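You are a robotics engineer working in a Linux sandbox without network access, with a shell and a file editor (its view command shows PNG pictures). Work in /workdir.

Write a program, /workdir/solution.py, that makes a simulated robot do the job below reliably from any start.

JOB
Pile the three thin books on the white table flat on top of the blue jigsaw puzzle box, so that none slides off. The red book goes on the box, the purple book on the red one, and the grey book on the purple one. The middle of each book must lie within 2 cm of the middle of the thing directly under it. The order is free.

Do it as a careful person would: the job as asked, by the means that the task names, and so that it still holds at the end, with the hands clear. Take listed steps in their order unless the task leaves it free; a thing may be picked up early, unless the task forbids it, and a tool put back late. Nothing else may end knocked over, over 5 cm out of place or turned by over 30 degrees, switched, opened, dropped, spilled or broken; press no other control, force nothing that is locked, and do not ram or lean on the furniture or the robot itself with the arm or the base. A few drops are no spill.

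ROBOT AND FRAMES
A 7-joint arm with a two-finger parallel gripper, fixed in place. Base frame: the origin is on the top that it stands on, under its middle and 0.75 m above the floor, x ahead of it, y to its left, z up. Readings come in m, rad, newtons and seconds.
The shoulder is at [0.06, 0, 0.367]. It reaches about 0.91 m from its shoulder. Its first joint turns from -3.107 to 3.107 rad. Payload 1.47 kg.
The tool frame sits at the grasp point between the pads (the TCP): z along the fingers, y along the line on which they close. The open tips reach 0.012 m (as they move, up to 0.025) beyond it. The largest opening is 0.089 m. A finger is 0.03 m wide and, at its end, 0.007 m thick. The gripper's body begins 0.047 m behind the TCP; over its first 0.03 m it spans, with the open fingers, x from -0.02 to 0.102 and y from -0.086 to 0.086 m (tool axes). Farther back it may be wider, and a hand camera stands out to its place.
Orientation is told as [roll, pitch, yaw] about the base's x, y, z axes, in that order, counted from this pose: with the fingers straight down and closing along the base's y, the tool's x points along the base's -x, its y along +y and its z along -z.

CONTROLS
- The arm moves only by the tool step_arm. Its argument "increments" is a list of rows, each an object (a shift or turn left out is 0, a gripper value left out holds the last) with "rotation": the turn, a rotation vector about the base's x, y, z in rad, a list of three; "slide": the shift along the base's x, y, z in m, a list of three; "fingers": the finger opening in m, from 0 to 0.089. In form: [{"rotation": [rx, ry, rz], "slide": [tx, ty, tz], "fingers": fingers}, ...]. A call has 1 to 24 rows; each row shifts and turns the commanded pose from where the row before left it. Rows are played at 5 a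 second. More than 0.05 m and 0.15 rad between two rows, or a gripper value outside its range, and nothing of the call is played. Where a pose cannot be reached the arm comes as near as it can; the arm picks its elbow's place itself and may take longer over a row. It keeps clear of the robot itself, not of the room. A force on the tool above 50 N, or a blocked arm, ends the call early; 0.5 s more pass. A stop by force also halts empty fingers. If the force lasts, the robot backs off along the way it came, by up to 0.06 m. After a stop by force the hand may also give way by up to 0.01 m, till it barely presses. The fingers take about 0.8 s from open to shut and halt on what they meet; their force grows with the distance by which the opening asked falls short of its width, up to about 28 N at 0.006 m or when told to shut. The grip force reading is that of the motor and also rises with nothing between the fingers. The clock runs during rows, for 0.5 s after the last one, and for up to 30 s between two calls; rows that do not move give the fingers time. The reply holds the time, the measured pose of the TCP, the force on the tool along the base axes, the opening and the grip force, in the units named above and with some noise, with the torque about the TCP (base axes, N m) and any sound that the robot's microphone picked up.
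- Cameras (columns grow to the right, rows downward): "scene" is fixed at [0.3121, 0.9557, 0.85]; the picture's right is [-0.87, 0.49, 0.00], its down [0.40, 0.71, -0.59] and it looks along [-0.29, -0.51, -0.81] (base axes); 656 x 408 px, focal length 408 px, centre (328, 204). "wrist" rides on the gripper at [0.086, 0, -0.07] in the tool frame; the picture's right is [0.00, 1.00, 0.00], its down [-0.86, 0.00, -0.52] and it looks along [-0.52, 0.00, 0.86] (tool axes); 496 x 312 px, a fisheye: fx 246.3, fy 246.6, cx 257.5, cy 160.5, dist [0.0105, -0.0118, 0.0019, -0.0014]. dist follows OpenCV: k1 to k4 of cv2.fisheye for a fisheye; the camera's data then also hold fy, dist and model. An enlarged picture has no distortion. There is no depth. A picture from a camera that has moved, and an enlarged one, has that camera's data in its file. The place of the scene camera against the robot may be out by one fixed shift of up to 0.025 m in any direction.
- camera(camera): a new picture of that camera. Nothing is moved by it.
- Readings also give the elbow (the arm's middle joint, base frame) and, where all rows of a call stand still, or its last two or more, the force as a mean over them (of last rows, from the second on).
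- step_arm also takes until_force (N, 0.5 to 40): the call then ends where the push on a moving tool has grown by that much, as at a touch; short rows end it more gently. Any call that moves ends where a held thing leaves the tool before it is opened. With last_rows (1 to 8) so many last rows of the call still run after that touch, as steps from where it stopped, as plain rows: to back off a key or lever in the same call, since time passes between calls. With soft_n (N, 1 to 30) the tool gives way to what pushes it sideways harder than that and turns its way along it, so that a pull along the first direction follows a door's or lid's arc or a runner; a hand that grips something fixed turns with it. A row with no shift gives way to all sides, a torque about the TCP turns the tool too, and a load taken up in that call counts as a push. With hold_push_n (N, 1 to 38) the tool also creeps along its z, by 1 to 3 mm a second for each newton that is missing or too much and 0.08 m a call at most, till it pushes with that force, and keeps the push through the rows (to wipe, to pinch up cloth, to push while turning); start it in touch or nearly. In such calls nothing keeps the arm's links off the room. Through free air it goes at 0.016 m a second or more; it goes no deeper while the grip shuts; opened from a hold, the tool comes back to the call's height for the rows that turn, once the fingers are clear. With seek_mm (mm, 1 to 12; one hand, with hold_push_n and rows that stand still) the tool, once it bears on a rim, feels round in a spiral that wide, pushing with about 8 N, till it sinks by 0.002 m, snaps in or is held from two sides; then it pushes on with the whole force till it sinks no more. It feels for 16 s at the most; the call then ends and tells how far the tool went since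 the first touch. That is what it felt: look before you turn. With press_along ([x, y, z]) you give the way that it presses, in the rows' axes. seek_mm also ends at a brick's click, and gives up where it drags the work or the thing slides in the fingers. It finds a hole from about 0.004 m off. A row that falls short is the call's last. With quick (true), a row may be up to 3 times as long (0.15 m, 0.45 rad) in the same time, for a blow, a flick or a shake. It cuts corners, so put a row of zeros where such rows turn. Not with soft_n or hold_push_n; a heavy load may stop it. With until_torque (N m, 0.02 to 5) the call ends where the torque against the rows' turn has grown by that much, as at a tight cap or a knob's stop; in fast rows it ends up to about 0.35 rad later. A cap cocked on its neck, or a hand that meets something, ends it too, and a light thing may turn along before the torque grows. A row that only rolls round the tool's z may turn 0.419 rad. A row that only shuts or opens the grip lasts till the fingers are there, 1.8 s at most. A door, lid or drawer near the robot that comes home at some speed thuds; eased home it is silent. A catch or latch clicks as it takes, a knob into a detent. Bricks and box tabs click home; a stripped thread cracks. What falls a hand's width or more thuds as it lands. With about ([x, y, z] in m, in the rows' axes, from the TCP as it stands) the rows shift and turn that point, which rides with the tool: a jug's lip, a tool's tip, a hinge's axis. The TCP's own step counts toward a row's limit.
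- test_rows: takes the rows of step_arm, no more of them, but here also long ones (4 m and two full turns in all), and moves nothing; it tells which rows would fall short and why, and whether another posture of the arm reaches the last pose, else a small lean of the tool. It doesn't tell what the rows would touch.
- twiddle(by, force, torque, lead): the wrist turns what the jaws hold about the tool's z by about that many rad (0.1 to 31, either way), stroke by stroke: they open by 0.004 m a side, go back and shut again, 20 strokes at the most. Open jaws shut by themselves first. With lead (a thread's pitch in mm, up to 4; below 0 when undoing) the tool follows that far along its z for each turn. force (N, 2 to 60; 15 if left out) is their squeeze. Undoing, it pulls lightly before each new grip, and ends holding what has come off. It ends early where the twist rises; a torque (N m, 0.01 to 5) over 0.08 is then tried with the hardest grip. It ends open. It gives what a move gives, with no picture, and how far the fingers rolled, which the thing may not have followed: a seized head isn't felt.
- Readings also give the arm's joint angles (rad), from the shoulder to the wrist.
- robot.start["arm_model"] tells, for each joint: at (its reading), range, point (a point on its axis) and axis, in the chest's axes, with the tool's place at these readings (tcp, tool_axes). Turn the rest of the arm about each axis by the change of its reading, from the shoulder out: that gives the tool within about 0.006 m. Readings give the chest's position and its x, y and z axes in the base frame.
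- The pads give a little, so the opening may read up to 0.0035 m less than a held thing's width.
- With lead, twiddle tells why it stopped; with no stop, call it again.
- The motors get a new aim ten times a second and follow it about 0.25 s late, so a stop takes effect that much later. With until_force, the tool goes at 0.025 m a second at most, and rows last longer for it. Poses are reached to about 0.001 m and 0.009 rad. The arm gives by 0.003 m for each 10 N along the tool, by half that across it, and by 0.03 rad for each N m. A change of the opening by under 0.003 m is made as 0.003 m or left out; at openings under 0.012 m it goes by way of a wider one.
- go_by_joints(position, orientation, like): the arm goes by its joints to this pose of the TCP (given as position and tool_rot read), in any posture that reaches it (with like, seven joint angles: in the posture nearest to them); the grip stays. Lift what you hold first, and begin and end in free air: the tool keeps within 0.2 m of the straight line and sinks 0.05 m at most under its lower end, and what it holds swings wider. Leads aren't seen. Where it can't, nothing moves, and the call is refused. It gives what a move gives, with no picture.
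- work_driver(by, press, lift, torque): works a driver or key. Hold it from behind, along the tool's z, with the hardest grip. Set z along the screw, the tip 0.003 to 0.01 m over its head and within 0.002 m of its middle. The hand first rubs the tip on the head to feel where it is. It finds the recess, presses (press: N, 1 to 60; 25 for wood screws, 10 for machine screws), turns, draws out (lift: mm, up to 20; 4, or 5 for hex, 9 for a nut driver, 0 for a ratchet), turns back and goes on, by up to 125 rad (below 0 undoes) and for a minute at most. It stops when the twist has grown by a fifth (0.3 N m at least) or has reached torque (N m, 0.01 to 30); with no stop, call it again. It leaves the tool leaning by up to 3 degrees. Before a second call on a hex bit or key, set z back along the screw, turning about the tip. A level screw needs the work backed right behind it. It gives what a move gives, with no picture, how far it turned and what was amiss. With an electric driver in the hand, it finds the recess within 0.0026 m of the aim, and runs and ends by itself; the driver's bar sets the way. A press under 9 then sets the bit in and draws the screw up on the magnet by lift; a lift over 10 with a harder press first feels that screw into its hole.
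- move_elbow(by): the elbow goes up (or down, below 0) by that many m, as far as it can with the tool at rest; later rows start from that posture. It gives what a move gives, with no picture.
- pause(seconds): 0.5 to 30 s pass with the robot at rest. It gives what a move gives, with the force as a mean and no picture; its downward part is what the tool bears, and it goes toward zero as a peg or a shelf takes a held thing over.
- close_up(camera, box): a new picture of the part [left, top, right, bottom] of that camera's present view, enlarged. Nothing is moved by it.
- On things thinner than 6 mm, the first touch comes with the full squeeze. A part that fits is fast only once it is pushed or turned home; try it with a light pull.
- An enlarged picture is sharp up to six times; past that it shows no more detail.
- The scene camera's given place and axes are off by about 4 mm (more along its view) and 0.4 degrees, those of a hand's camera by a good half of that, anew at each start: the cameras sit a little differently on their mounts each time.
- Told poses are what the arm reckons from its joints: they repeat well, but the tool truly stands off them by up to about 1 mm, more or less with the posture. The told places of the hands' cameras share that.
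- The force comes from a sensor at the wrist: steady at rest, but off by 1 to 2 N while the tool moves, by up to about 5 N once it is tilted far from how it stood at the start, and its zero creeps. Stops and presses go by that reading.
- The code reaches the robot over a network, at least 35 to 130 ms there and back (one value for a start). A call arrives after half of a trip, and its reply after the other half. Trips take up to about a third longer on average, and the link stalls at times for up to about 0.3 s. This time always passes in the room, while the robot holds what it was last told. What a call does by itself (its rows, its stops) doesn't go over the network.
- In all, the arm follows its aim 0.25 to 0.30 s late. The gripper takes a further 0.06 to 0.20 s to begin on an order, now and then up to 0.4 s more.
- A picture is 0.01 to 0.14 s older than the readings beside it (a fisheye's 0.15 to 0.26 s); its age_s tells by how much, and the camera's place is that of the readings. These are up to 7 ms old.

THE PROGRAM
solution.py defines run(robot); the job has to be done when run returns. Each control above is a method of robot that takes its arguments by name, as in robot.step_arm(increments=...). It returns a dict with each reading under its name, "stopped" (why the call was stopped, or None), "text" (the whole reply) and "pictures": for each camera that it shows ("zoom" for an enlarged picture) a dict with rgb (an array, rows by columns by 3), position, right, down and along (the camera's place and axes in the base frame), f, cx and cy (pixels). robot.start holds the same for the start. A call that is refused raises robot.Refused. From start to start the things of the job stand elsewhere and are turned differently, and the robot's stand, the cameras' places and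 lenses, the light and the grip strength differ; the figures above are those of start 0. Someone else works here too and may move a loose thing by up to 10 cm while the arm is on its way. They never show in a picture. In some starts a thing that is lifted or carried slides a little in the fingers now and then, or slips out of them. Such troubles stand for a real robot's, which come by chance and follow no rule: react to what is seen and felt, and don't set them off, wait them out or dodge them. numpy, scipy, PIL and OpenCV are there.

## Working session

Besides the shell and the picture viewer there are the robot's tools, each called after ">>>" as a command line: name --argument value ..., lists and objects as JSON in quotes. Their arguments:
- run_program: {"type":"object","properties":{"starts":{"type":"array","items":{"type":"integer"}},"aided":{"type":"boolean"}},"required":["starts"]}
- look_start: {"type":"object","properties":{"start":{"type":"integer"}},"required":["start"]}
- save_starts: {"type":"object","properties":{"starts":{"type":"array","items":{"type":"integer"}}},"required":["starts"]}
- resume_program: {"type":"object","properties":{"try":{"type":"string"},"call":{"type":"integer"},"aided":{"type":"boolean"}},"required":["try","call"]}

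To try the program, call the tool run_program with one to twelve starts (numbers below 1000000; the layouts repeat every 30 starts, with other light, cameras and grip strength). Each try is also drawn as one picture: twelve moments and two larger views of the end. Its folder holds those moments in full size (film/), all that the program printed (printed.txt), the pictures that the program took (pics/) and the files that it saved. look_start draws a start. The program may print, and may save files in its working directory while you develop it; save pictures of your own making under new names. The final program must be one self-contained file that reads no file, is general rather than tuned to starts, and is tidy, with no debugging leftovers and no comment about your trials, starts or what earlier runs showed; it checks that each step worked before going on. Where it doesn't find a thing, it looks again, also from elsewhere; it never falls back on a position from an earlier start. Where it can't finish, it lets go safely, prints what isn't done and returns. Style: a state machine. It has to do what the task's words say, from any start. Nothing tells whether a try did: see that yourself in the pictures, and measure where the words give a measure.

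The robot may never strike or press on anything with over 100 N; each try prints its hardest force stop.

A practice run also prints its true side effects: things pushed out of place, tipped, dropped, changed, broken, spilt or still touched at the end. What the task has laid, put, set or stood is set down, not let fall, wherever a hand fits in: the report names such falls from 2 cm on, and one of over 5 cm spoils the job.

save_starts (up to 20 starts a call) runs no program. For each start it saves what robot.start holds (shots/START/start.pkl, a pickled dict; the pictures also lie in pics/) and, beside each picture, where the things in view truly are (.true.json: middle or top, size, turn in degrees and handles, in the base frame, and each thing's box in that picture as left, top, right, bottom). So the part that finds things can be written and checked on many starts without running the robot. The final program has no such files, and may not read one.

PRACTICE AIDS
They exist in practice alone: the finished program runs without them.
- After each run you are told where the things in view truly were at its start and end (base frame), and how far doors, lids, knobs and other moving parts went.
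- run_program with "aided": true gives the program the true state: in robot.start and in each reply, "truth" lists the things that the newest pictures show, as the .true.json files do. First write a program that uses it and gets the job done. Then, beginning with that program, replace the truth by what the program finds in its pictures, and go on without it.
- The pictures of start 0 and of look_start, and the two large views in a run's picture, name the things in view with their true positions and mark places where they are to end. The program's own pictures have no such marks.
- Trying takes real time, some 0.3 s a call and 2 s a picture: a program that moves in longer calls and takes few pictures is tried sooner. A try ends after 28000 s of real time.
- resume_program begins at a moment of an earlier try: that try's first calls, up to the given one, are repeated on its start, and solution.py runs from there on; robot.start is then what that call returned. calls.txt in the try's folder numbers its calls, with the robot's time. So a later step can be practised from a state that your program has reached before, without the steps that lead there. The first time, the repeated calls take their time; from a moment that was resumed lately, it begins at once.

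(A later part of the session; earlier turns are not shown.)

View /workdir/dev/scene0.png

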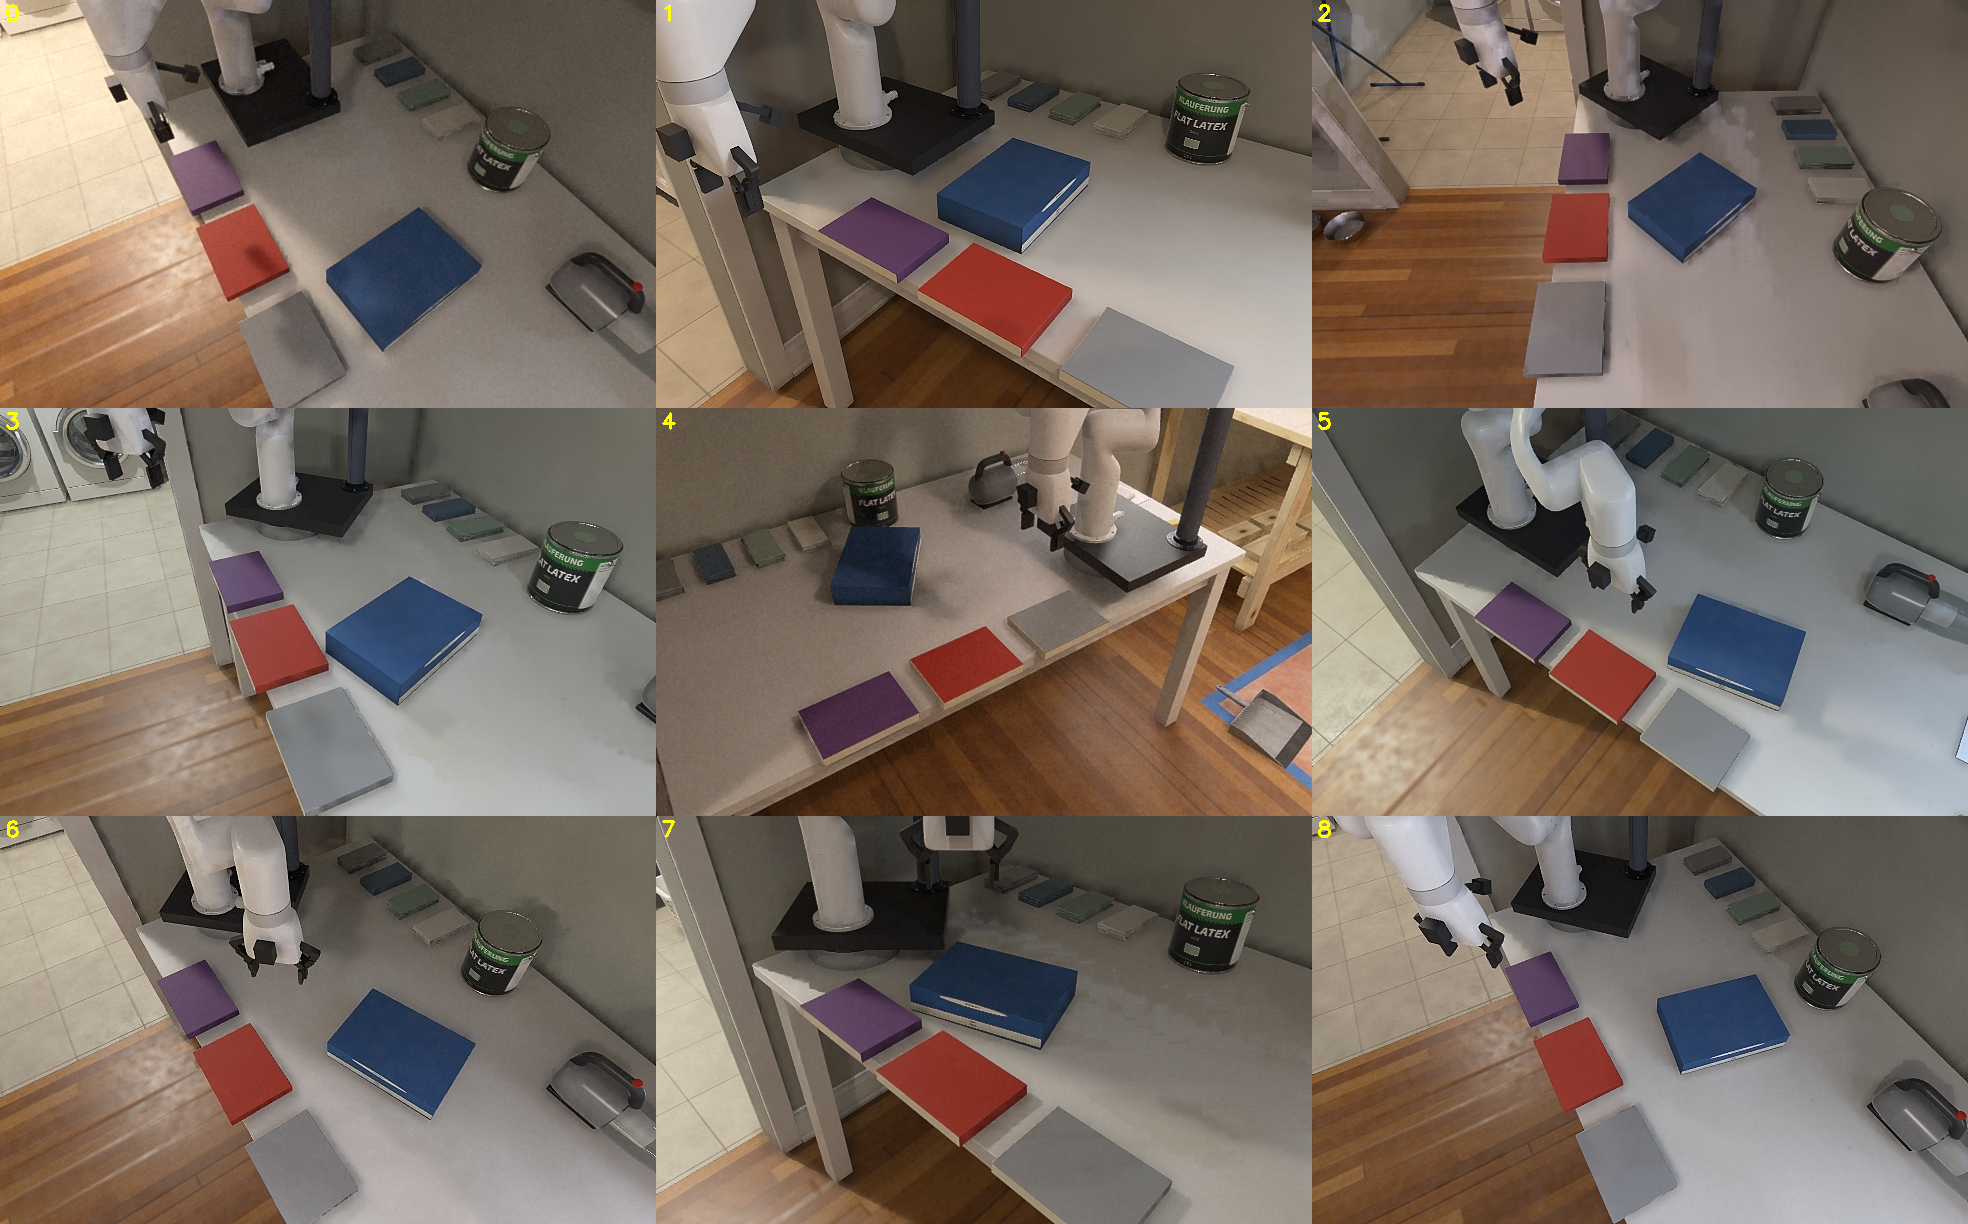

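View /workdir/dev/scene1.png

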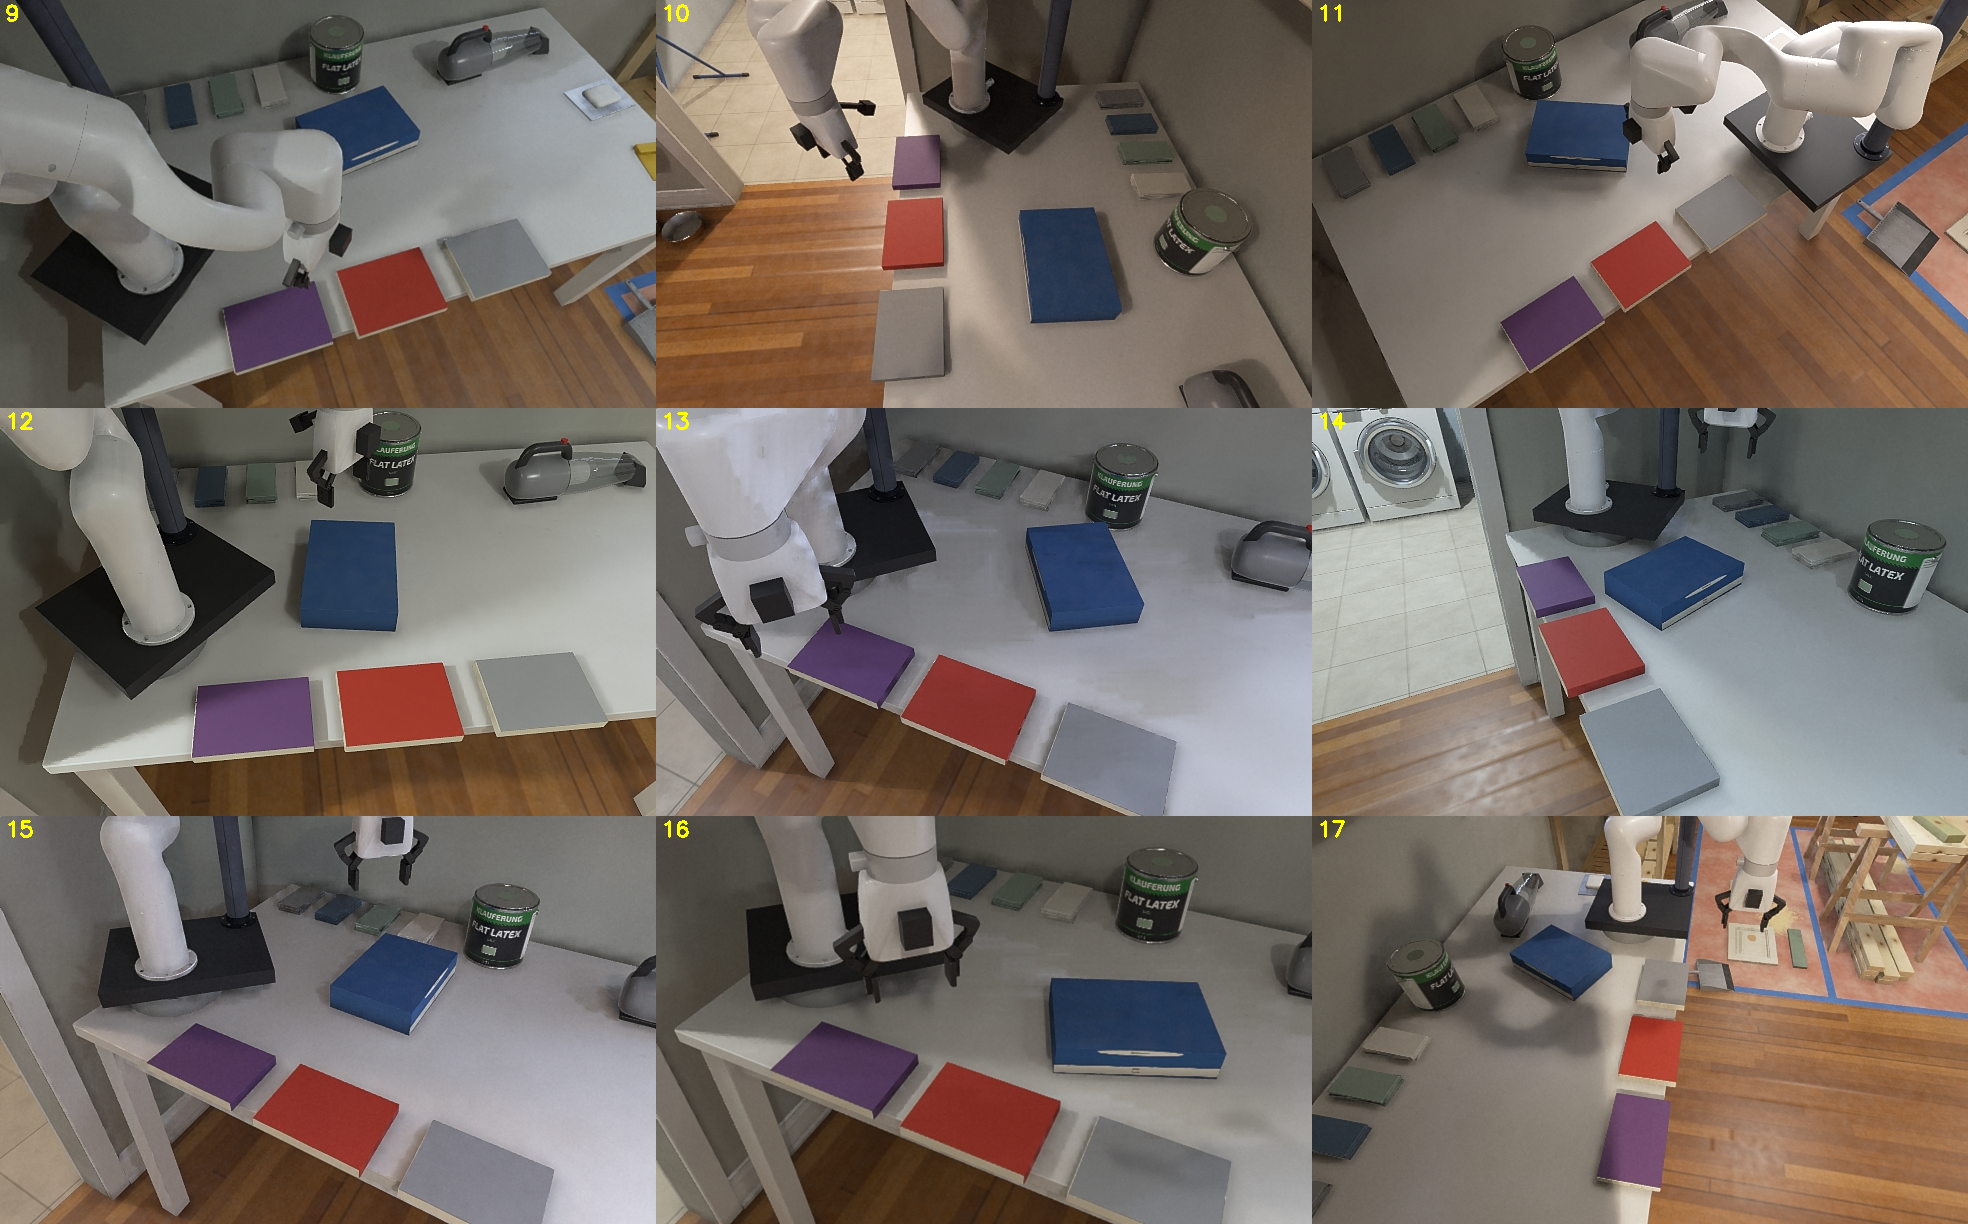

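View /workdir/dev/wrist0.png

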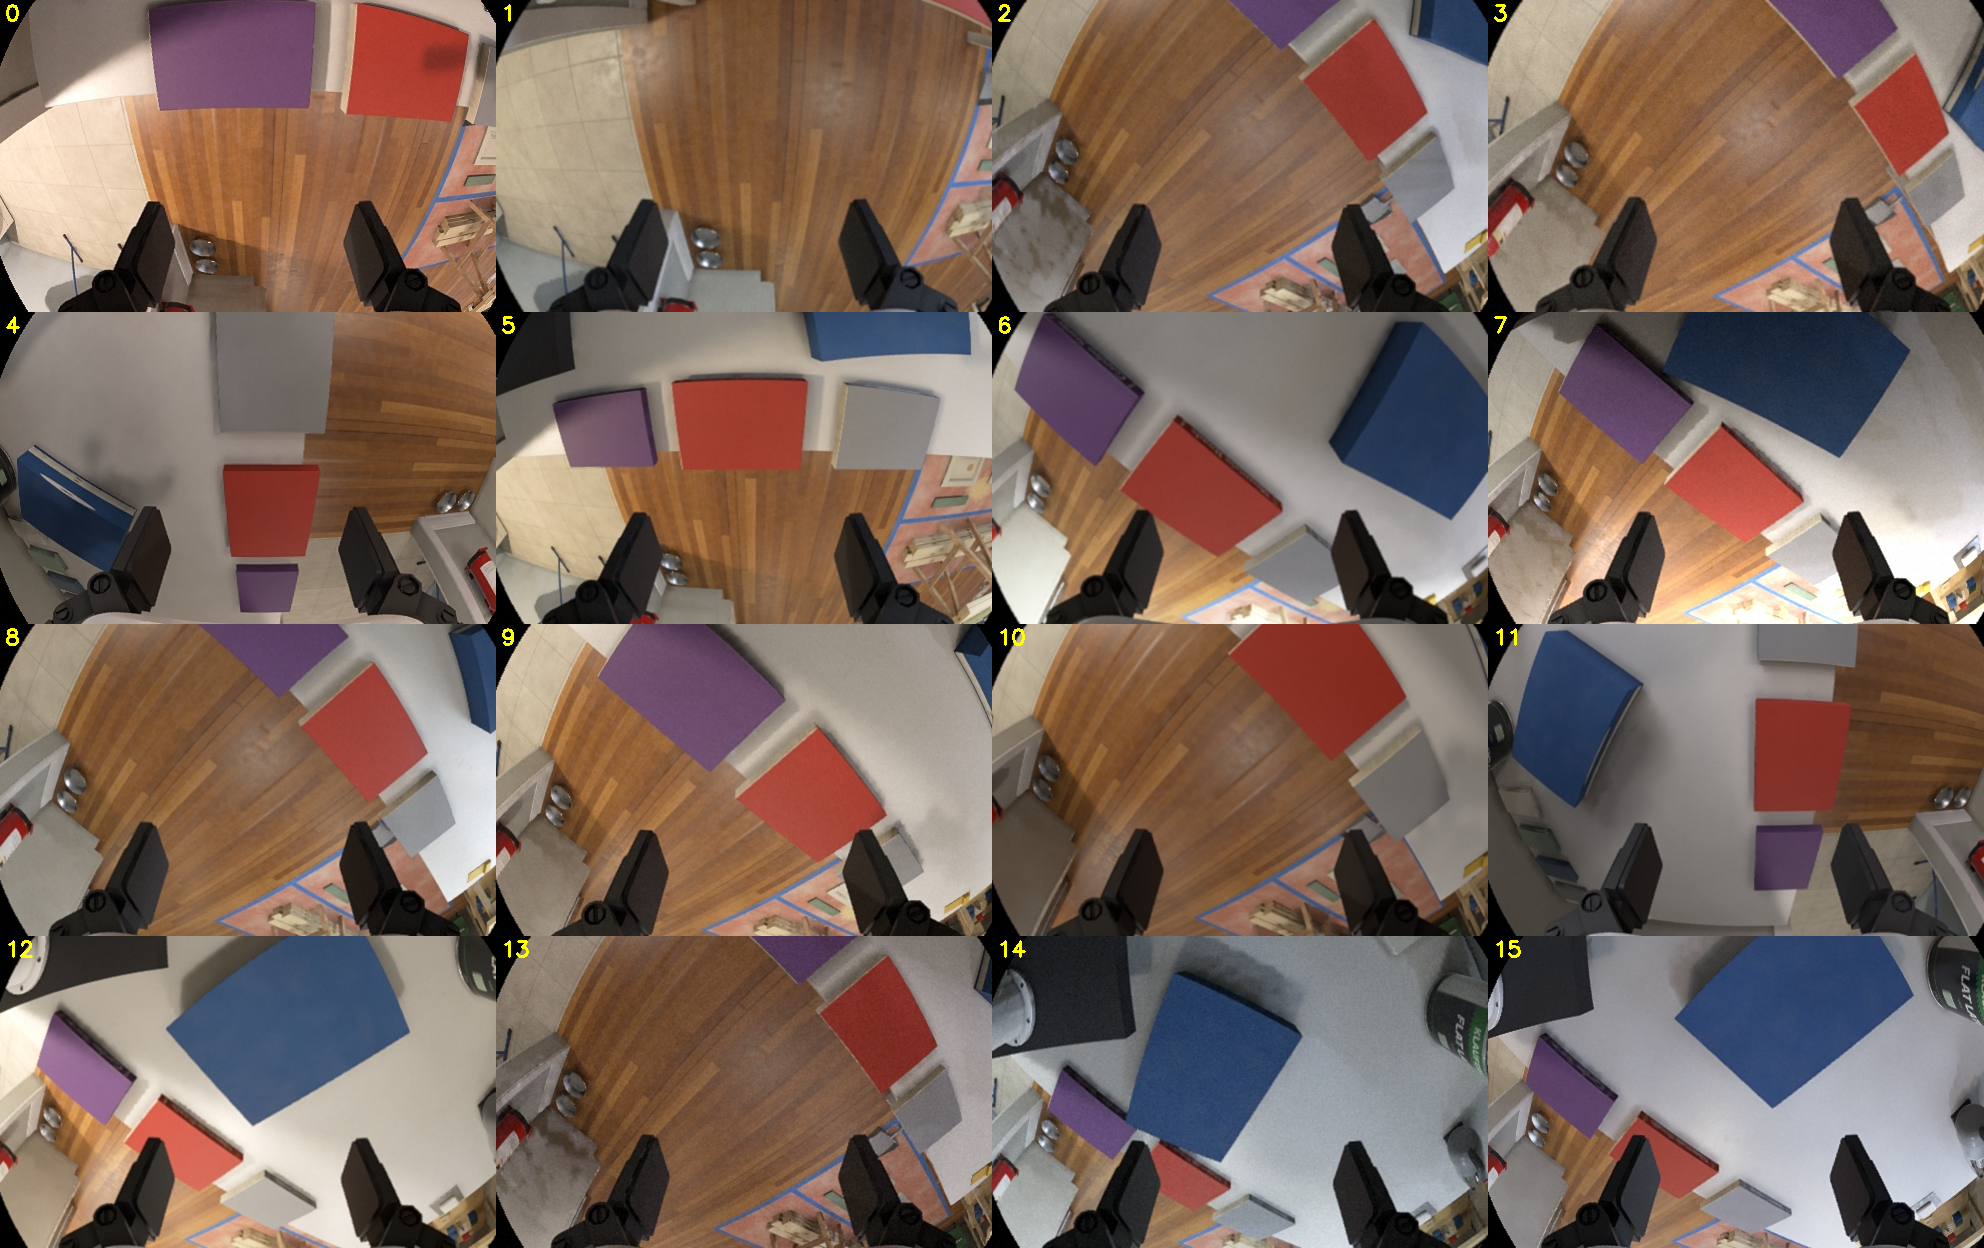

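```bash
cd /workdir; cat > dev/zero.py <<'E'
import pickle,numpy as np
from scipy.spatial.transform import Rotation as Ro
np.set_printoptions(precision=4,suppress=True)
for s in (0,4,13):
    d=pickle.load(open(f'shots/{s}/start.pkl','rb')); m=d['arm_model']
    P=np.array(m['point']);A=np.array(m['axis']);q=np.array(m['at']);t=np.array(m['tcp']);R=np.array(m['tool_axes']).T
    for i in range(7):
        r=Ro.from_rotvec(-q[i]*A[i]/np.linalg.norm(A[i])).as_matrix()
        P[i+1:]=(P[i+1:]-P[i])@r.T+P[i];A[i+1:]=A[i+1:]@r.T;t=r@(t-P[i])+P[i];R=r@R
    print(np.c_[P,A],t,R,sep='\n')
E
python3 dev/zero.py
python3 - <<'E'
import pickle,cv2,numpy as np
ims=[]
for s,b in ((1,(0,0,200,230)),(13,(0,0,260,300)),(16,(150,0,350,230)),(9,(150,100,380,330)),(11,(290,0,500,200)),(10,(60,0,260,200))):
    im=pickle.load(open(f'/workdir/shots/{s}/start.pkl','rb'))['pictures']['scene']['rgb'][b[1]:b[3],b[0]:b[2],::-1]
    ims.append(cv2.resize(im,(500,540),interpolation=cv2.INTER_CUBIC))
cv2.imwrite('/workdir/dev/a.png',np.vstack([np.hstack(ims[:3]),np.hstack(ims[3:])]))
E
```

```text
[[ 0.06    0.      0.      0.      0.      1.    ]
 [ 0.06    0.      0.     -0.0001  1.      0.    ]
 [ 0.06    0.0001  0.293   0.0001 -0.      1.    ]
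 [ 0.1125  0.      0.293  -0.0001  1.      0.    ]
 [ 0.0351  0.      0.6355  0.     -0.      1.0001]
 [ 0.0351  0.      0.6355 -0.0001  1.      0.    ]
 [-0.0409 -0.      0.7325  0.0001  0.0001  1.    ]]
[-0.0408 -0.0001  0.8823]
[[-1.      0.0002  0.0001]
 [-0.0002 -1.      0.0001]
 [ 0.0001  0.0001  1.    ]]
[[ 0.06    0.      0.      0.      0.      1.    ]
 [ 0.06    0.      0.      0.0001  1.      0.    ]
 [ 0.0601 -0.      0.293  -0.0001 -0.      1.    ]
 [ 0.1125 -0.      0.293   0.0001  1.      0.    ]
 [ 0.0349  0.      0.6354 -0.0001 -0.0001  0.9999]
 [ 0.0349  0.      0.6354  0.      1.      0.    ]
 [-0.041  -0.0001  0.7324 -0.0001 -0.0001  1.    ]]
[-0.041  -0.0002  0.8822]
[[-1.     -0.     -0.0001]
 [ 0.     -1.     -0.0001]
 [-0.0001 -0.0001  1.    ]]
[[ 0.06    0.      0.      0.      0.      1.    ]
 [ 0.06    0.      0.     -0.      1.      0.    ]
 [ 0.0601  0.      0.293   0.0001  0.      1.    ]
 [ 0.1125  0.0001  0.293  -0.      1.     -0.    ]
 [ 0.0351  0.      0.6355  0.0001  0.0001  1.    ]
 [ 0.0351  0.      0.6355  0.      0.9999 -0.    ]
 [-0.041   0.      0.7325  0.0002  0.0001  1.    ]]
[-0.0409 -0.      0.8823]
[[-1.     -0.0002  0.0002]
 [ 0.0002 -1.      0.0001]
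 [ 0.0002  0.0001  1.    ]]
```

View /workdir/dev/a.png

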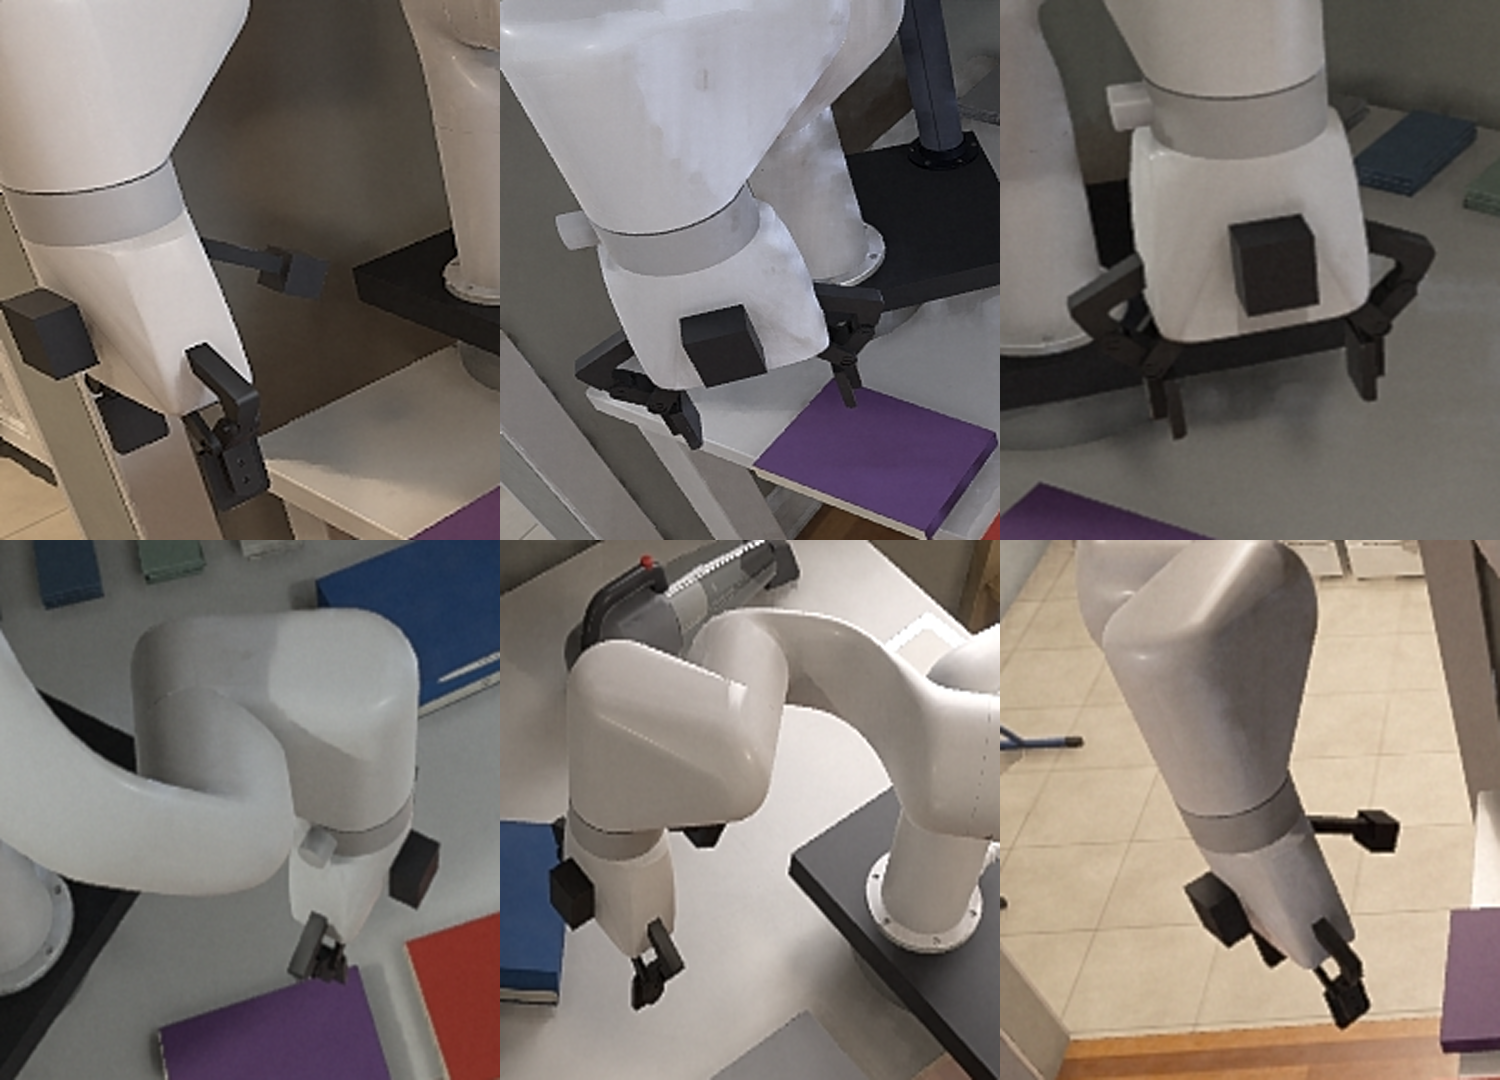

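```bash
cd /workdir; cat > dev/kin.py <<'E'
import numpy as np
from scipy.spatial.transform import Rotation

SHOULDER = np.array([0.06, 0.0, 0.367])
UPPER_ARM = np.array([0.0525, 0.0, 0.293])
FOREARM = np.array([-0.0775, 0.0, 0.3425])
WRIST_TO_TCP = np.array([-0.076, 0.0, 0.2468])
LIMITS = np.array([[-3.05, 3.05], [-2.02, 2.05], [-3.05, 3.05], [-0.05, 3.15],
                   [-3.05, 3.05], [-1.65, 3.10], [-3.05, 3.05]])
TOOL_DOWN = np.diag([-1.0, 1.0, -1.0])
UP = np.array([0.0, 0.0, 1.0])


def rot(axis, angle):
    angle = np.asarray(angle, float)
    i, j = (axis + 1) % 3, (axis + 2) % 3
    r = np.zeros(angle.shape + (3, 3))
    r[..., axis, axis] = 1
    r[..., i, i] = r[..., j, j] = np.cos(angle)
    r[..., j, i] = np.sin(angle)
    r[..., i, j] = -np.sin(angle)
    return r


def wrap(angle, period=2 * np.pi):
    return (angle + period / 2) % period - period / 2


def forward(q):
    q = np.asarray(q, float)
    r3 = rot(2, q[..., 0]) @ rot(1, q[..., 1]) @ rot(2, q[..., 2])
    r4 = r3 @ rot(1, q[..., 3])
    r5 = r4 @ rot(2, q[..., 4])
    r6 = r5 @ rot(1, q[..., 5])
    elbow = SHOULDER + r3 @ UPPER_ARM
    wrist = elbow + r4 @ FOREARM
    tcp = wrist + r6 @ WRIST_TO_TCP
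    return dict(upper=(elbow, r3), elbow=(elbow, r4), fore=(wrist, r5), wrist=(wrist, r6),
                tool=(tcp, r6 @ rot(2, q[..., 6] + np.pi)))


def postures(p, r, q7=None):
    q7 = np.linspace(-3.0, 3.0, 121) if q7 is None else np.asarray(q7)
    r6 = r @ rot(2, -q7 - np.pi)
    d = p - r6 @ WRIST_TO_TCP - SHOULDER
    a, b = np.linalg.norm(UPPER_ARM), np.linalg.norm(FOREARM)
    straight = np.arctan2(UPPER_ARM[0], UPPER_ARM[2]) - np.arctan2(FOREARM[0], FOREARM[2])
    out = []
    with np.errstate(invalid="ignore"):
        q4 = straight + np.arccos(((d * d).sum(1) - a * a - b * b) / (2 * a * b))
        d4 = rot(1, -q4) @ UPPER_ARM + FOREARM
        d6 = np.einsum("nji,nj->ni", r6, d)
        spread = np.arccos(d4[:, 2] / np.hypot(d6[:, 0], d6[:, 2]))
        for branch in (1, -1):
            q6 = wrap(branch * spread - np.arctan2(d6[:, 0], d6[:, 2]))
            d5 = np.einsum("nij,nj->ni", rot(1, q6), d6)
            q5 = wrap(np.arctan2(0, d4[:, 0]) - np.arctan2(d5[:, 1], d5[:, 0]))
            r3 = r6 @ rot(1, -q6) @ rot(2, -q5) @ rot(1, -q4)
            for s in (1, -1):
                q1 = np.arctan2(s * r3[:, 1, 2], s * r3[:, 0, 2])
                q3 = np.arctan2(s * r3[:, 2, 1], -s * r3[:, 2, 0])
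                out.append(np.stack([q1, s * np.arccos(r3[:, 2, 2]), q3, q4, q5, q6, q7], 1))
    q = np.concatenate(out)
    return q[((q > LIMITS[:, 0]) & (q < LIMITS[:, 1])).all(1)]


def level(heading, side, pitch=0.0):
    """Tool axes with the fingers along a heading, closing vertically; the camera is left for side 1."""
    return rot(2, heading) @ rot(1, pitch) @ np.array([[0, 0, 1.0], [side, 0, 0], [0, side, 0]])


def to_rpy(r):
    return Rotation.from_matrix(r @ TOOL_DOWN).as_euler("xyz")


def from_rpy(a):
    return Rotation.from_euler("xyz", a).as_matrix() @ TOOL_DOWN
E
cat > dev/reach.py <<'E'
import sys;sys.path.insert(0,'dev')
from kin import *
import pickle
np.set_printoptions(precision=2,suppress=True,linewidth=200)
d=pickle.load(open('shots/0/start.pkl','rb'))
p,r=forward(d['joint angles'])['tool'];print(p,d['position'],to_rpy(r))
Q=postures(p,r);print(len(Q),abs(forward(Q)['tool'][0]-p).max(),abs(forward(Q)['tool'][1]-r).max())
# (name, outward normal, along, edge distance from origin)
for name,n,t,e,books in (('A',0,90,0.30,(.2,.25,.45,.5,.705,.755)),('B',-45,45,0.20,(.25,.5,.755)),('B2',-45,45,0.25,(.2,.25,.45,.5,.705,.755)),('C',90,0,0.2,(.295,.55,.8)),('C2',90,0,0.1,(.295,.55,.8))):
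    N=np.array([np.cos(np.radians(n)),np.sin(np.radians(n)),0]);T=np.array([np.cos(np.radians(t)),np.sin(np.radians(t)),0])
    print(name)
    for s in np.arange(.15,.8,.05):
        row=''
        for phi in range(-15,76,15):
            z=-N*np.cos(np.radians(phi))+T*np.sin(np.radians(phi))
            p=N*(e+0.03)+T*s+UP*0.012
            ok=''
            for side in (1,-1):
                Q=postures(p,level(np.arctan2(z[1],z[0]),side))
                Q=Q[(Q[:,3]>0.7)&(forward(Q)['wrist'][0][:,2]>0.04)&(forward(Q)['elbow'][0][:,2]>0.2)]
                ok+='%3d '%len(Q)
            row+=ok+'| '
        print('%.2f'%s,row)
E
python3 dev/reach.py
```

```text
[0.31 0.23 0.25] [0.3097, 0.2327, 0.2506] [-0.  0. -0.]
163 4.440892098500626e-16 1.042568809062061e-15
A
0.15  50  50 |  52  52 |  54  53 |  54  56 |  57  57 |  60  60 |  71  71 | 
0.20  35  37 |  43  44 |  48  49 |  50  51 |  59  55 |  64  65 |  82  82 | 
0.25   0   0 |  34  34 |  40  41 |  46  48 |  55  55 |  71  71 |  80  84 | 
0.30   0   0 |   0   0 |  39  38 |  46  49 |  55  56 |  73  69 |  82  81 | 
0.35   0   0 |   0   0 |  28  29 |  43  43 |  58  55 |  67  66 |  79  81 | 
0.40   0   0 |   0   0 |   0   0 |  39  41 |  56  56 |  62  64 |  76  75 | 
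0.45   0   0 |   0   0 |   0   0 |  31  32 |  48  48 |  61  58 |  67  67 | 
0.50   0   0 |   0   0 |   0   0 |  26  24 |  41  40 |  54  51 |  59  60 | 
0.55   0   0 |   0   0 |   0   0 |   0   0 |  34  36 |  43  44 |  52  52 | 
0.60   0   0 |   0   0 |   0   0 |   0   0 |  25  26 |  38  38 |  43  41 | 
0.65   0   0 |   0   0 |   0   0 |   0   0 |   0   0 |  31  32 |  43  45 | 
0.70   0   0 |   0   0 |   0   0 |   0   0 |   0   0 |   0   0 |  34  34 | 
0.75   0   0 |   0   0 |   0   0 |   0   0 |   0   0 |   0   0 |   0   0 | 
B
0.15  71  71 |  71  70 |  70  70 |  69  69 |  68  68 |  67  69 |  70  70 | 
0.20  67  66 |  66  66 |  65  66 |  63  64 |  65  65 |  67  68 |  79  80 | 
0.25  60  60 |  58  60 |  58  57 |  61  59 |  64  65 |  76  76 |  94  93 | 
0.30  50  50 |  50  49 |  52  52 |  58  56 |  69  66 |  85  85 | 104 103 | 
0.35  40  39 |  44  46 |  52  51 |  59  59 |  70  71 |  84  85 | 101 101 | 
0.40   0   0 |  40  40 |  47  46 |  54  58 |  70  70 |  81  81 |  98  93 | 
0.45   0   0 |  26  27 |  46  42 |  54  55 |  69  67 |  80  79 |  83  83 | 
0.50   0   0 |   0   0 |  36  35 |  52  53 |  61  60 |  70  70 |  74  74 | 
0.55   0   0 |   0   0 |   0   0 |  43  43 |  53  55 |  65  64 |  63  64 | 
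0.60   0   0 |   0   0 |   0   0 |  37  34 |  45  47 |  59  55 |  56  59 | 
0.65   0   0 |   0   0 |   0   0 |   0   0 |  38  39 |  50  48 |  48  48 | 
0.70   0   0 |   0   0 |   0   0 |   0   0 |  28  27 |  44  42 |  46  42 | 
0.75   0   0 |   0   0 |   0   0 |   0   0 |   0   0 |  31  33 |  38  40 | 
B2
0.15  63  64 |  63  62 |  64  64 |  64  64 |  61  62 |  63  62 |  65  65 | 
0.20  58  59 |  57  58 |  57  57 |  58  55 |  58  59 |  65  65 |  77  77 | 
0.25  50  50 |  51  51 |  54  51 |  52  53 |  60  60 |  72  70 |  89  85 | 
0.30  35  34 |  41  41 |  48  48 |  54  51 |  63  61 |  75  77 |  90  89 | 
0.35   0   0 |  37  34 |  42  43 |  53  52 |  66  63 |  76  79 |  89  91 | 
0.40   0   0 |   0   0 |  39  39 |  49  50 |  63  62 |  71  72 |  85  87 | 
0.45   0   0 |   0   0 |  34  32 |  47  47 |  61  62 |  70  70 |  81  80 | 
0.50   0   0 |   0   0 |   0   0 |  43  41 |  55  55 |  62  65 |  68  68 | 
0.55   0   0 |   0   0 |   0   0 |  34  35 |  47  49 |  59  58 |  63  64 | 
0.60   0   0 |   0   0 |   0   0 |   0   0 |  40  40 |  51  50 |  56  54 | 
0.65   0   0 |   0   0 |   0   0 |   0   0 |  33  31 |  46  48 |  48  50 | 
0.70   0   0 |   0   0 |   0   0 |   0   0 |   0   0 |  38  34 |  41  42 | 
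0.75   0   0 |   0   0 |   0   0 |   0   0 |   0   0 |  20  23 |  36  35 | 
C
0.15  69  70 |  69  70 |  70  68 |  68  67 |  64  67 |  60  60 |  63  61 | 
0.20  66  66 |  66  66 |  64  63 |  62  62 |  64  64 |  62  62 |  67  72 | 
0.25  58  58 |  58  58 |  57  57 |  59  57 |  61  61 |  69  69 |  80  80 | 
0.30  48  48 |  48  51 |  49  53 |  56  56 |  61  64 |  76  76 |  86  84 | 
0.35   0   0 |  42  42 |  49  48 |  54  53 |  63  67 |  76  76 |  88  87 | 
0.40   0   0 |  35  33 |  45  44 |  52  55 |  62  66 |  71  70 |  87  87 | 
0.45   0   0 |   0   0 |  37  38 |  50  49 |  61  62 |  68  67 |  79  77 | 
0.50   0   0 |   0   0 |  27  27 |  47  47 |  54  54 |  62  62 |  70  71 | 
0.55   0   0 |   0   0 |   0   0 |  38  38 |  49  48 |  55  58 |  59  59 | 
0.60   0   0 |   0   0 |   0   0 |  28  28 |  43  43 |  48  49 |  57  54 | 
0.65   0   0 |   0   0 |   0   0 |   0   0 |  37  35 |  48  46 |  48  52 | 
0.70   0   0 |   0   0 |   0   0 |   0   0 |  25  25 |  40  38 |  41  44 | 
0.75   0   0 |   0   0 |   0   0 |   0   0 |   0   0 |  29  29 |  36  35 | 
C2
0.15  78  78 |  80  80 |  79  79 |  78  77 |  74  73 |  71  72 |  68  73 | 
0.20  74  74 |  75  75 |  75  74 |  73  73 |  71  69 |  68  69 |  76  75 | 
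0.25  69  68 |  68  68 |  67  68 |  66  65 |  67  66 |  75  75 |  93  93 | 
0.30  61  61 |  60  62 |  59  60 |  61  64 |  68  68 |  82  83 | 106 105 | 
0.35  54  54 |  52  55 |  59  57 |  60  64 |  76  75 |  90  89 | 108 109 | 
0.40  46  45 |  46  49 |  50  55 |  62  62 |  77  78 |  93  91 | 105 108 | 
0.45  35  34 |  46  44 |  47  50 |  59  62 |  72  72 |  86  86 |  88  87 | 
0.50   0   0 |  34  37 |  46  44 |  55  54 |  66  66 |  82  80 |  73  69 | 
0.55   0   0 |   0   0 |  42  41 |  49  49 |  62  62 |  72  69 |  60  60 | 
0.60   0   0 |   0   0 |  30  29 |  42  42 |  52  52 |  58  61 |  56  55 | 
0.65   0   0 |   0   0 |   0   0 |  35  33 |  45  45 |  54  53 |  51  51 | 
0.70   0   0 |   0   0 |   0   0 |  18  18 |  37  35 |  45  47 |  48  48 | 
0.75   0   0 |   0   0 |   0   0 |   0   0 |  27  28 |  38  38 |  43  42 | 
```

```bash
cd /workdir; cat > dev/explib.py <<'E'

import pickle, cv2
np.set_printoptions(precision=4, suppress=True, linewidth=200)
class H:
    def __init__(s, robot):
        s.r = robot; s.last = robot.start; s.log=[]
    def upd(s, rep, tag=''):
        s.last = rep
        print(tag, 't=%.1f'%rep['clock'], 'p', rep['position'], 'rot', rep['tool_rot'], 'F', rep['ft_force'], 'M', rep['moment'], 'w', rep['gripper_width'], rep['grasp_force'], 'q', np.round(rep['joint angles'],2).tolist(), 'STOP' if rep['stopped'] else '', rep['stopped'] or '', list(rep.get('pictures',{})))
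        return rep
    @property
    def p(s): return np.array(s.last['position'])
    @property
    def R(s): return from_rpy(s.last['tool_rot'])
    @property
    def q(s): return np.array(s.last['joint angles'])
    def move(s, p=None, R=None, w=None, step=0.03, turn=0.1, tag='move', **kw):
        dp = np.zeros(3) if p is None else np.array(p) - s.p
        dr = np.zeros(3) if R is None else Rotation.from_matrix(R @ s.R.T).as_rotvec()
        n = int(max(1, np.ceil(np.linalg.norm(dp) / step), np.ceil(np.linalg.norm(dr) / turn)))
        row = dict(slide=(dp / n).tolist(), rotation=(dr / n).tolist())
        if w is not None: row['fingers'] = w
        while n > 0:
            rep = s.upd(s.r.step_arm(increments=[row] * min(n, 24), **kw), tag); n -= 24
            if rep['stopped']: break
        return rep
    def go(s, p, R, like=None):
        if like is None:
            Q = postures(np.array(p), R); f = forward(Q)
            c = -f['wrist'][0][:,2]*10 - f['elbow'][0][:,2]*3 + 0.2*np.abs(Q - s.q).sum(1) + 3*np.clip(np.abs(Q[:,[0,2,4,6]]).max(1)-2.6,0,9)
            like = Q[np.argmin(c)]
        print('like', np.round(like,2))
        return s.upd(s.r.go_by_joints(position=list(map(float,p)), orientation=to_rpy(R).tolist(), like=list(map(float,like))), 'go')
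    def truth(s):
        rep = s.r.camera(camera='scene')
        for t in rep['truth'] if isinstance(rep['truth'], list) else rep['truth']['things']:
            if t['name'][:2]=='bo': print('   ', t['name'], t['centre'], t['yaw'], t['tilt'], t['foot_top_z'])
        return rep
    def zoom(s, pt, half=70):
        c = s.r.start['pictures']['scene']; d = np.array(pt) - c['position']
        u = c['cx'] + c['f'] * d @ c['right'] / (d @ c['along']); v = c['cy'] + c['f'] * d @ c['down'] / (d @ c['along'])
        u=np.clip(u,half*1.6,656-half*1.6); v=np.clip(v,half,408-half)
        return s.r.close_up(camera='scene', box=[int(u-half*1.6), int(v-half), int(u+half*1.6), int(v+half)])
E
cat > dev/e1.py <<'E'

def run(robot):
    h = H(robot)
    print(robot.start['truth'])
    # level grasp of the red book
    phi = np.radians(45); z = np.array([-np.cos(phi), np.sin(phi), 0]); hd = np.arctan2(z[1], z[0])
    R = level(hd, -1)
    p = np.array([0.304 + 0.04*0.707, 0.49, 0.0115])
    rep = h.go(p - 0.07*z + UP*0.1, R); print(rep['text'])
    rep = h.move(p - 0.07*z, R, w=0.05); print(rep['text'])
    h.upd(robot.pause(seconds=1.0), 'pause')
    h.move(p, R, until_force=6, step=0.005)
    h.zoom(p); h.truth()
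    h.move(w=0.0)
    h.upd(robot.pause(seconds=1.0), 'pause')
    h.truth()
    h.move(p + UP*0.03, R, step=0.005)
    h.upd(robot.pause(seconds=1.0), 'pause')
    rep=h.zoom(p); print(rep['text'], {k:v for k,v in rep['pictures']['zoom'].items() if k!='rgb'}, rep['pictures']['zoom']['rgb'].shape); h.truth()
    h.upd(robot.pause(seconds=10.0), 'pause')
    h.truth()
    h.move(p + UP*0.1, R, step=0.03)
    h.move(p + UP*0.1 + [-0.1,0,0], R, step=0.03)
    h.move(p + UP*0.1, R, step=0.03)
    h.truth()
    h.move(p + UP*0.03, R, step=0.03)
    h.move(p - UP*0.005, R, step=0.003, until_force=4)
    h.move(w=0.05)
    h.move(p - 0.07*z, R)
    h.truth()
    h.move(p - 0.07*z + UP*0.15, R)
    # press and drag the grey book
    c = np.array([0.255, 0.74, 0.022])
    R = rot(2, np.pi/2) @ rot(1, -np.radians(35)) @ TOOL_DOWN
    print('z', R[:,2])
    p = c - R[:,2]*0.015
    h.go(p + UP*0.06, R)
    h.move(p + UP*0.02, R, w=0.05)
    h.upd(robot.pause(seconds=1.0), 'pause')
    h.move(p - UP*0.01, R, step=0.002, until_force=8)
    h.upd(robot.pause(seconds=1.0), 'pause')
    h.zoom(p)
    for i in range(3):
        h.move(h.p + [0,-0.03,0], step=0.008, hold_push_n=12, press_along=[0,0,-1])
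        h.truth()
    h.move(h.p + UP*0.1)
E
cat dev/kin.py dev/explib.py dev/e1.py > solution.py
```

```text
(no output)
```

>>> run_program --starts '[1]' --aided true

```text
start 1: the program ran to its end; ended at 57 s after 38 calls; force stops 0; side effects: none; picture: runs/003_start1/film.png
truly, at the start (base frame, m): book mountain roads middle [0.26, 0.5, 0.012], turned 180.0 degrees; box of jigsaw puzzle middle [0.011, 0.375, 0.03], turned 2.0 degrees; book garden stories middle [0.26, 0.25, 0.012], turned 180.0 degrees; book desert cooking middle [0.26, 0.755, 0.011], turned 180.0 degrees
truly, at the end (base frame, m): book mountain roads middle [0.222, 0.486, 0.012], turned -138.0 degrees; box of jigsaw puzzle middle [0.011, 0.375, 0.03], turned 2.0 degrees; book garden stories middle [0.26, 0.25, 0.012], turned 180.0 degrees; book desert cooking middle [0.26, 0.683, 0.011], turned -179.0 degrees
05 -0.06  1.34  0.85  0.23  2.15]
go t=44.7 p [0.2553, 0.7313, 0.0944] rot [0.0, -0.613, 1.568] F [-0.4, -0.9, -0.8] M [0.18, -0.06, -0.04] w 0.0496 0.0 q [1.38, 1.04, -0.06, 1.34, 0.86, 0.22, 2.15]   []
move t=45.9 p [0.2546, 0.7316, 0.0538] rot [0.0, -0.609, 1.574] F [0.1, -0.9, -0.5] M [0.15, 0.0, 0.01] w 0.0496 0.0 q [1.35, 1.15, -0.02, 1.27, 0.86, 0.19, 2.11]   []
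pause t=47.5 p [0.2546, 0.7315, 0.0539] rot [0.0, -0.609, 1.574] F [0.1, -0.8, -0.7] M [0.17, 0.01, 0.01] w 0.0496 0.0 q [1.35, 1.15, -0.02, 1.27, 0.86, 0.19, 2.11]   []
move t=49.5 p [0.2547, 0.7322, 0.0496] rot [0.0, -0.614, 1.576] F [0.4, -1.0, 0.2] M [0.17, -0.02, -0.03] w 0.0496 0.0 q [1.35, 1.16, -0.0, 1.26, 0.87, 0.18, 2.09] STOP stopped in row 7: the force on the tool changed by as much as was asked; the commanded pose now lies on the row's line, as far along as the tool got []
pause t=51.1 p [0.2545, 0.7315, 0.0496] rot [0.0, -0.614, 1.576] F [-0.2, -0.7, -0.5] M [0.12, -0.02, -0.02] w 0.0496 0.0 q [1.34, 1.16, -0.0, 1.27, 0.87, 0.18, 2.09]   []
move t=52.7 p [0.2563, 0.7072, 0.0496] rot [0.0, -0.628, 1.571] F [0.6, 3.6, 9.9] M [0.26, 0.05, -0.06] w 0.05 0.8 q [1.26, 1.09, 0.12, 1.4, 0.93, 0.08, 1.95]   []
    book mountain roads [0.222, 0.541, 0.012] -131.0 90 [0.0, 0.023]
    box of jigsaw puzzle [0.011, 0.375, 0.03] 2.0 0 [0.0, 0.06]
    book garden stories [0.26, 0.25, 0.012] 180.0 90 [0.0, 0.023]
    book desert cooking [0.26, 0.738, 0.011] 114.0 90 [0.0, 0.022]
move t=54.2 p [0.2561, 0.6795, 0.0494] rot [0.0, -0.634, 1.572] F [-0.1, 6.3, 11.0] M [0.33, 0.04, -0.05] w 0.0496 0.3 q [1.15, 1.03, 0.26, 1.53, 0.98, -0.02, 1.8]   []
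    book mountain roads [0.222, 0.516, 0.012] -126.0 90 [0.0, 0.023]
    box of jigsaw puzzle [0.011, 0.375, 0.03] 2.0 0 [0.0, 0.06]
    book garden stories [0.26, 0.25, 0.012] 180.0 90 [0.0, 0.023]
    book desert cooking [0.26, 0.713, 0.011] 97.0 90 [0.0, 0.022]
move t=55.8 p [0.2559, 0.649, 0.0494] rot [-0.002, -0.63, 1.573] F [0.7, 5.4, 10.7] M [0.37, 0.1, -0.06] w 0.0496 0.7 q [1.0, 1.0, 0.43, 1.66, 1.0, -0.13, 1.67]   []
    book mountain roads [0.222, 0.486, 0.012] -94.0 90 [0.0, 0.023]
    box of jigsaw puzzle [0.011, 0.375, 0.03] 2.0 0 [0.0, 0.06]
    book garden stories [0.26, 0.25, 0.012] 180.0 90 [0.0, 0.023]
    book desert cooking [0.26, 0.683, 0.011] 88.0 90 [0.0, 0.022]
move t=57.4 p [0.2544, 0.641, 0.1371] rot [-0.004, -0.611, 1.574] F [-0.1, -0.9, -0.5] M [0.14, -0.04, -0.03] w 0.0496 0.0 q [1.2, 0.71, 0.15, 1.8, 0.98, 0.07, 1.89]   []
```

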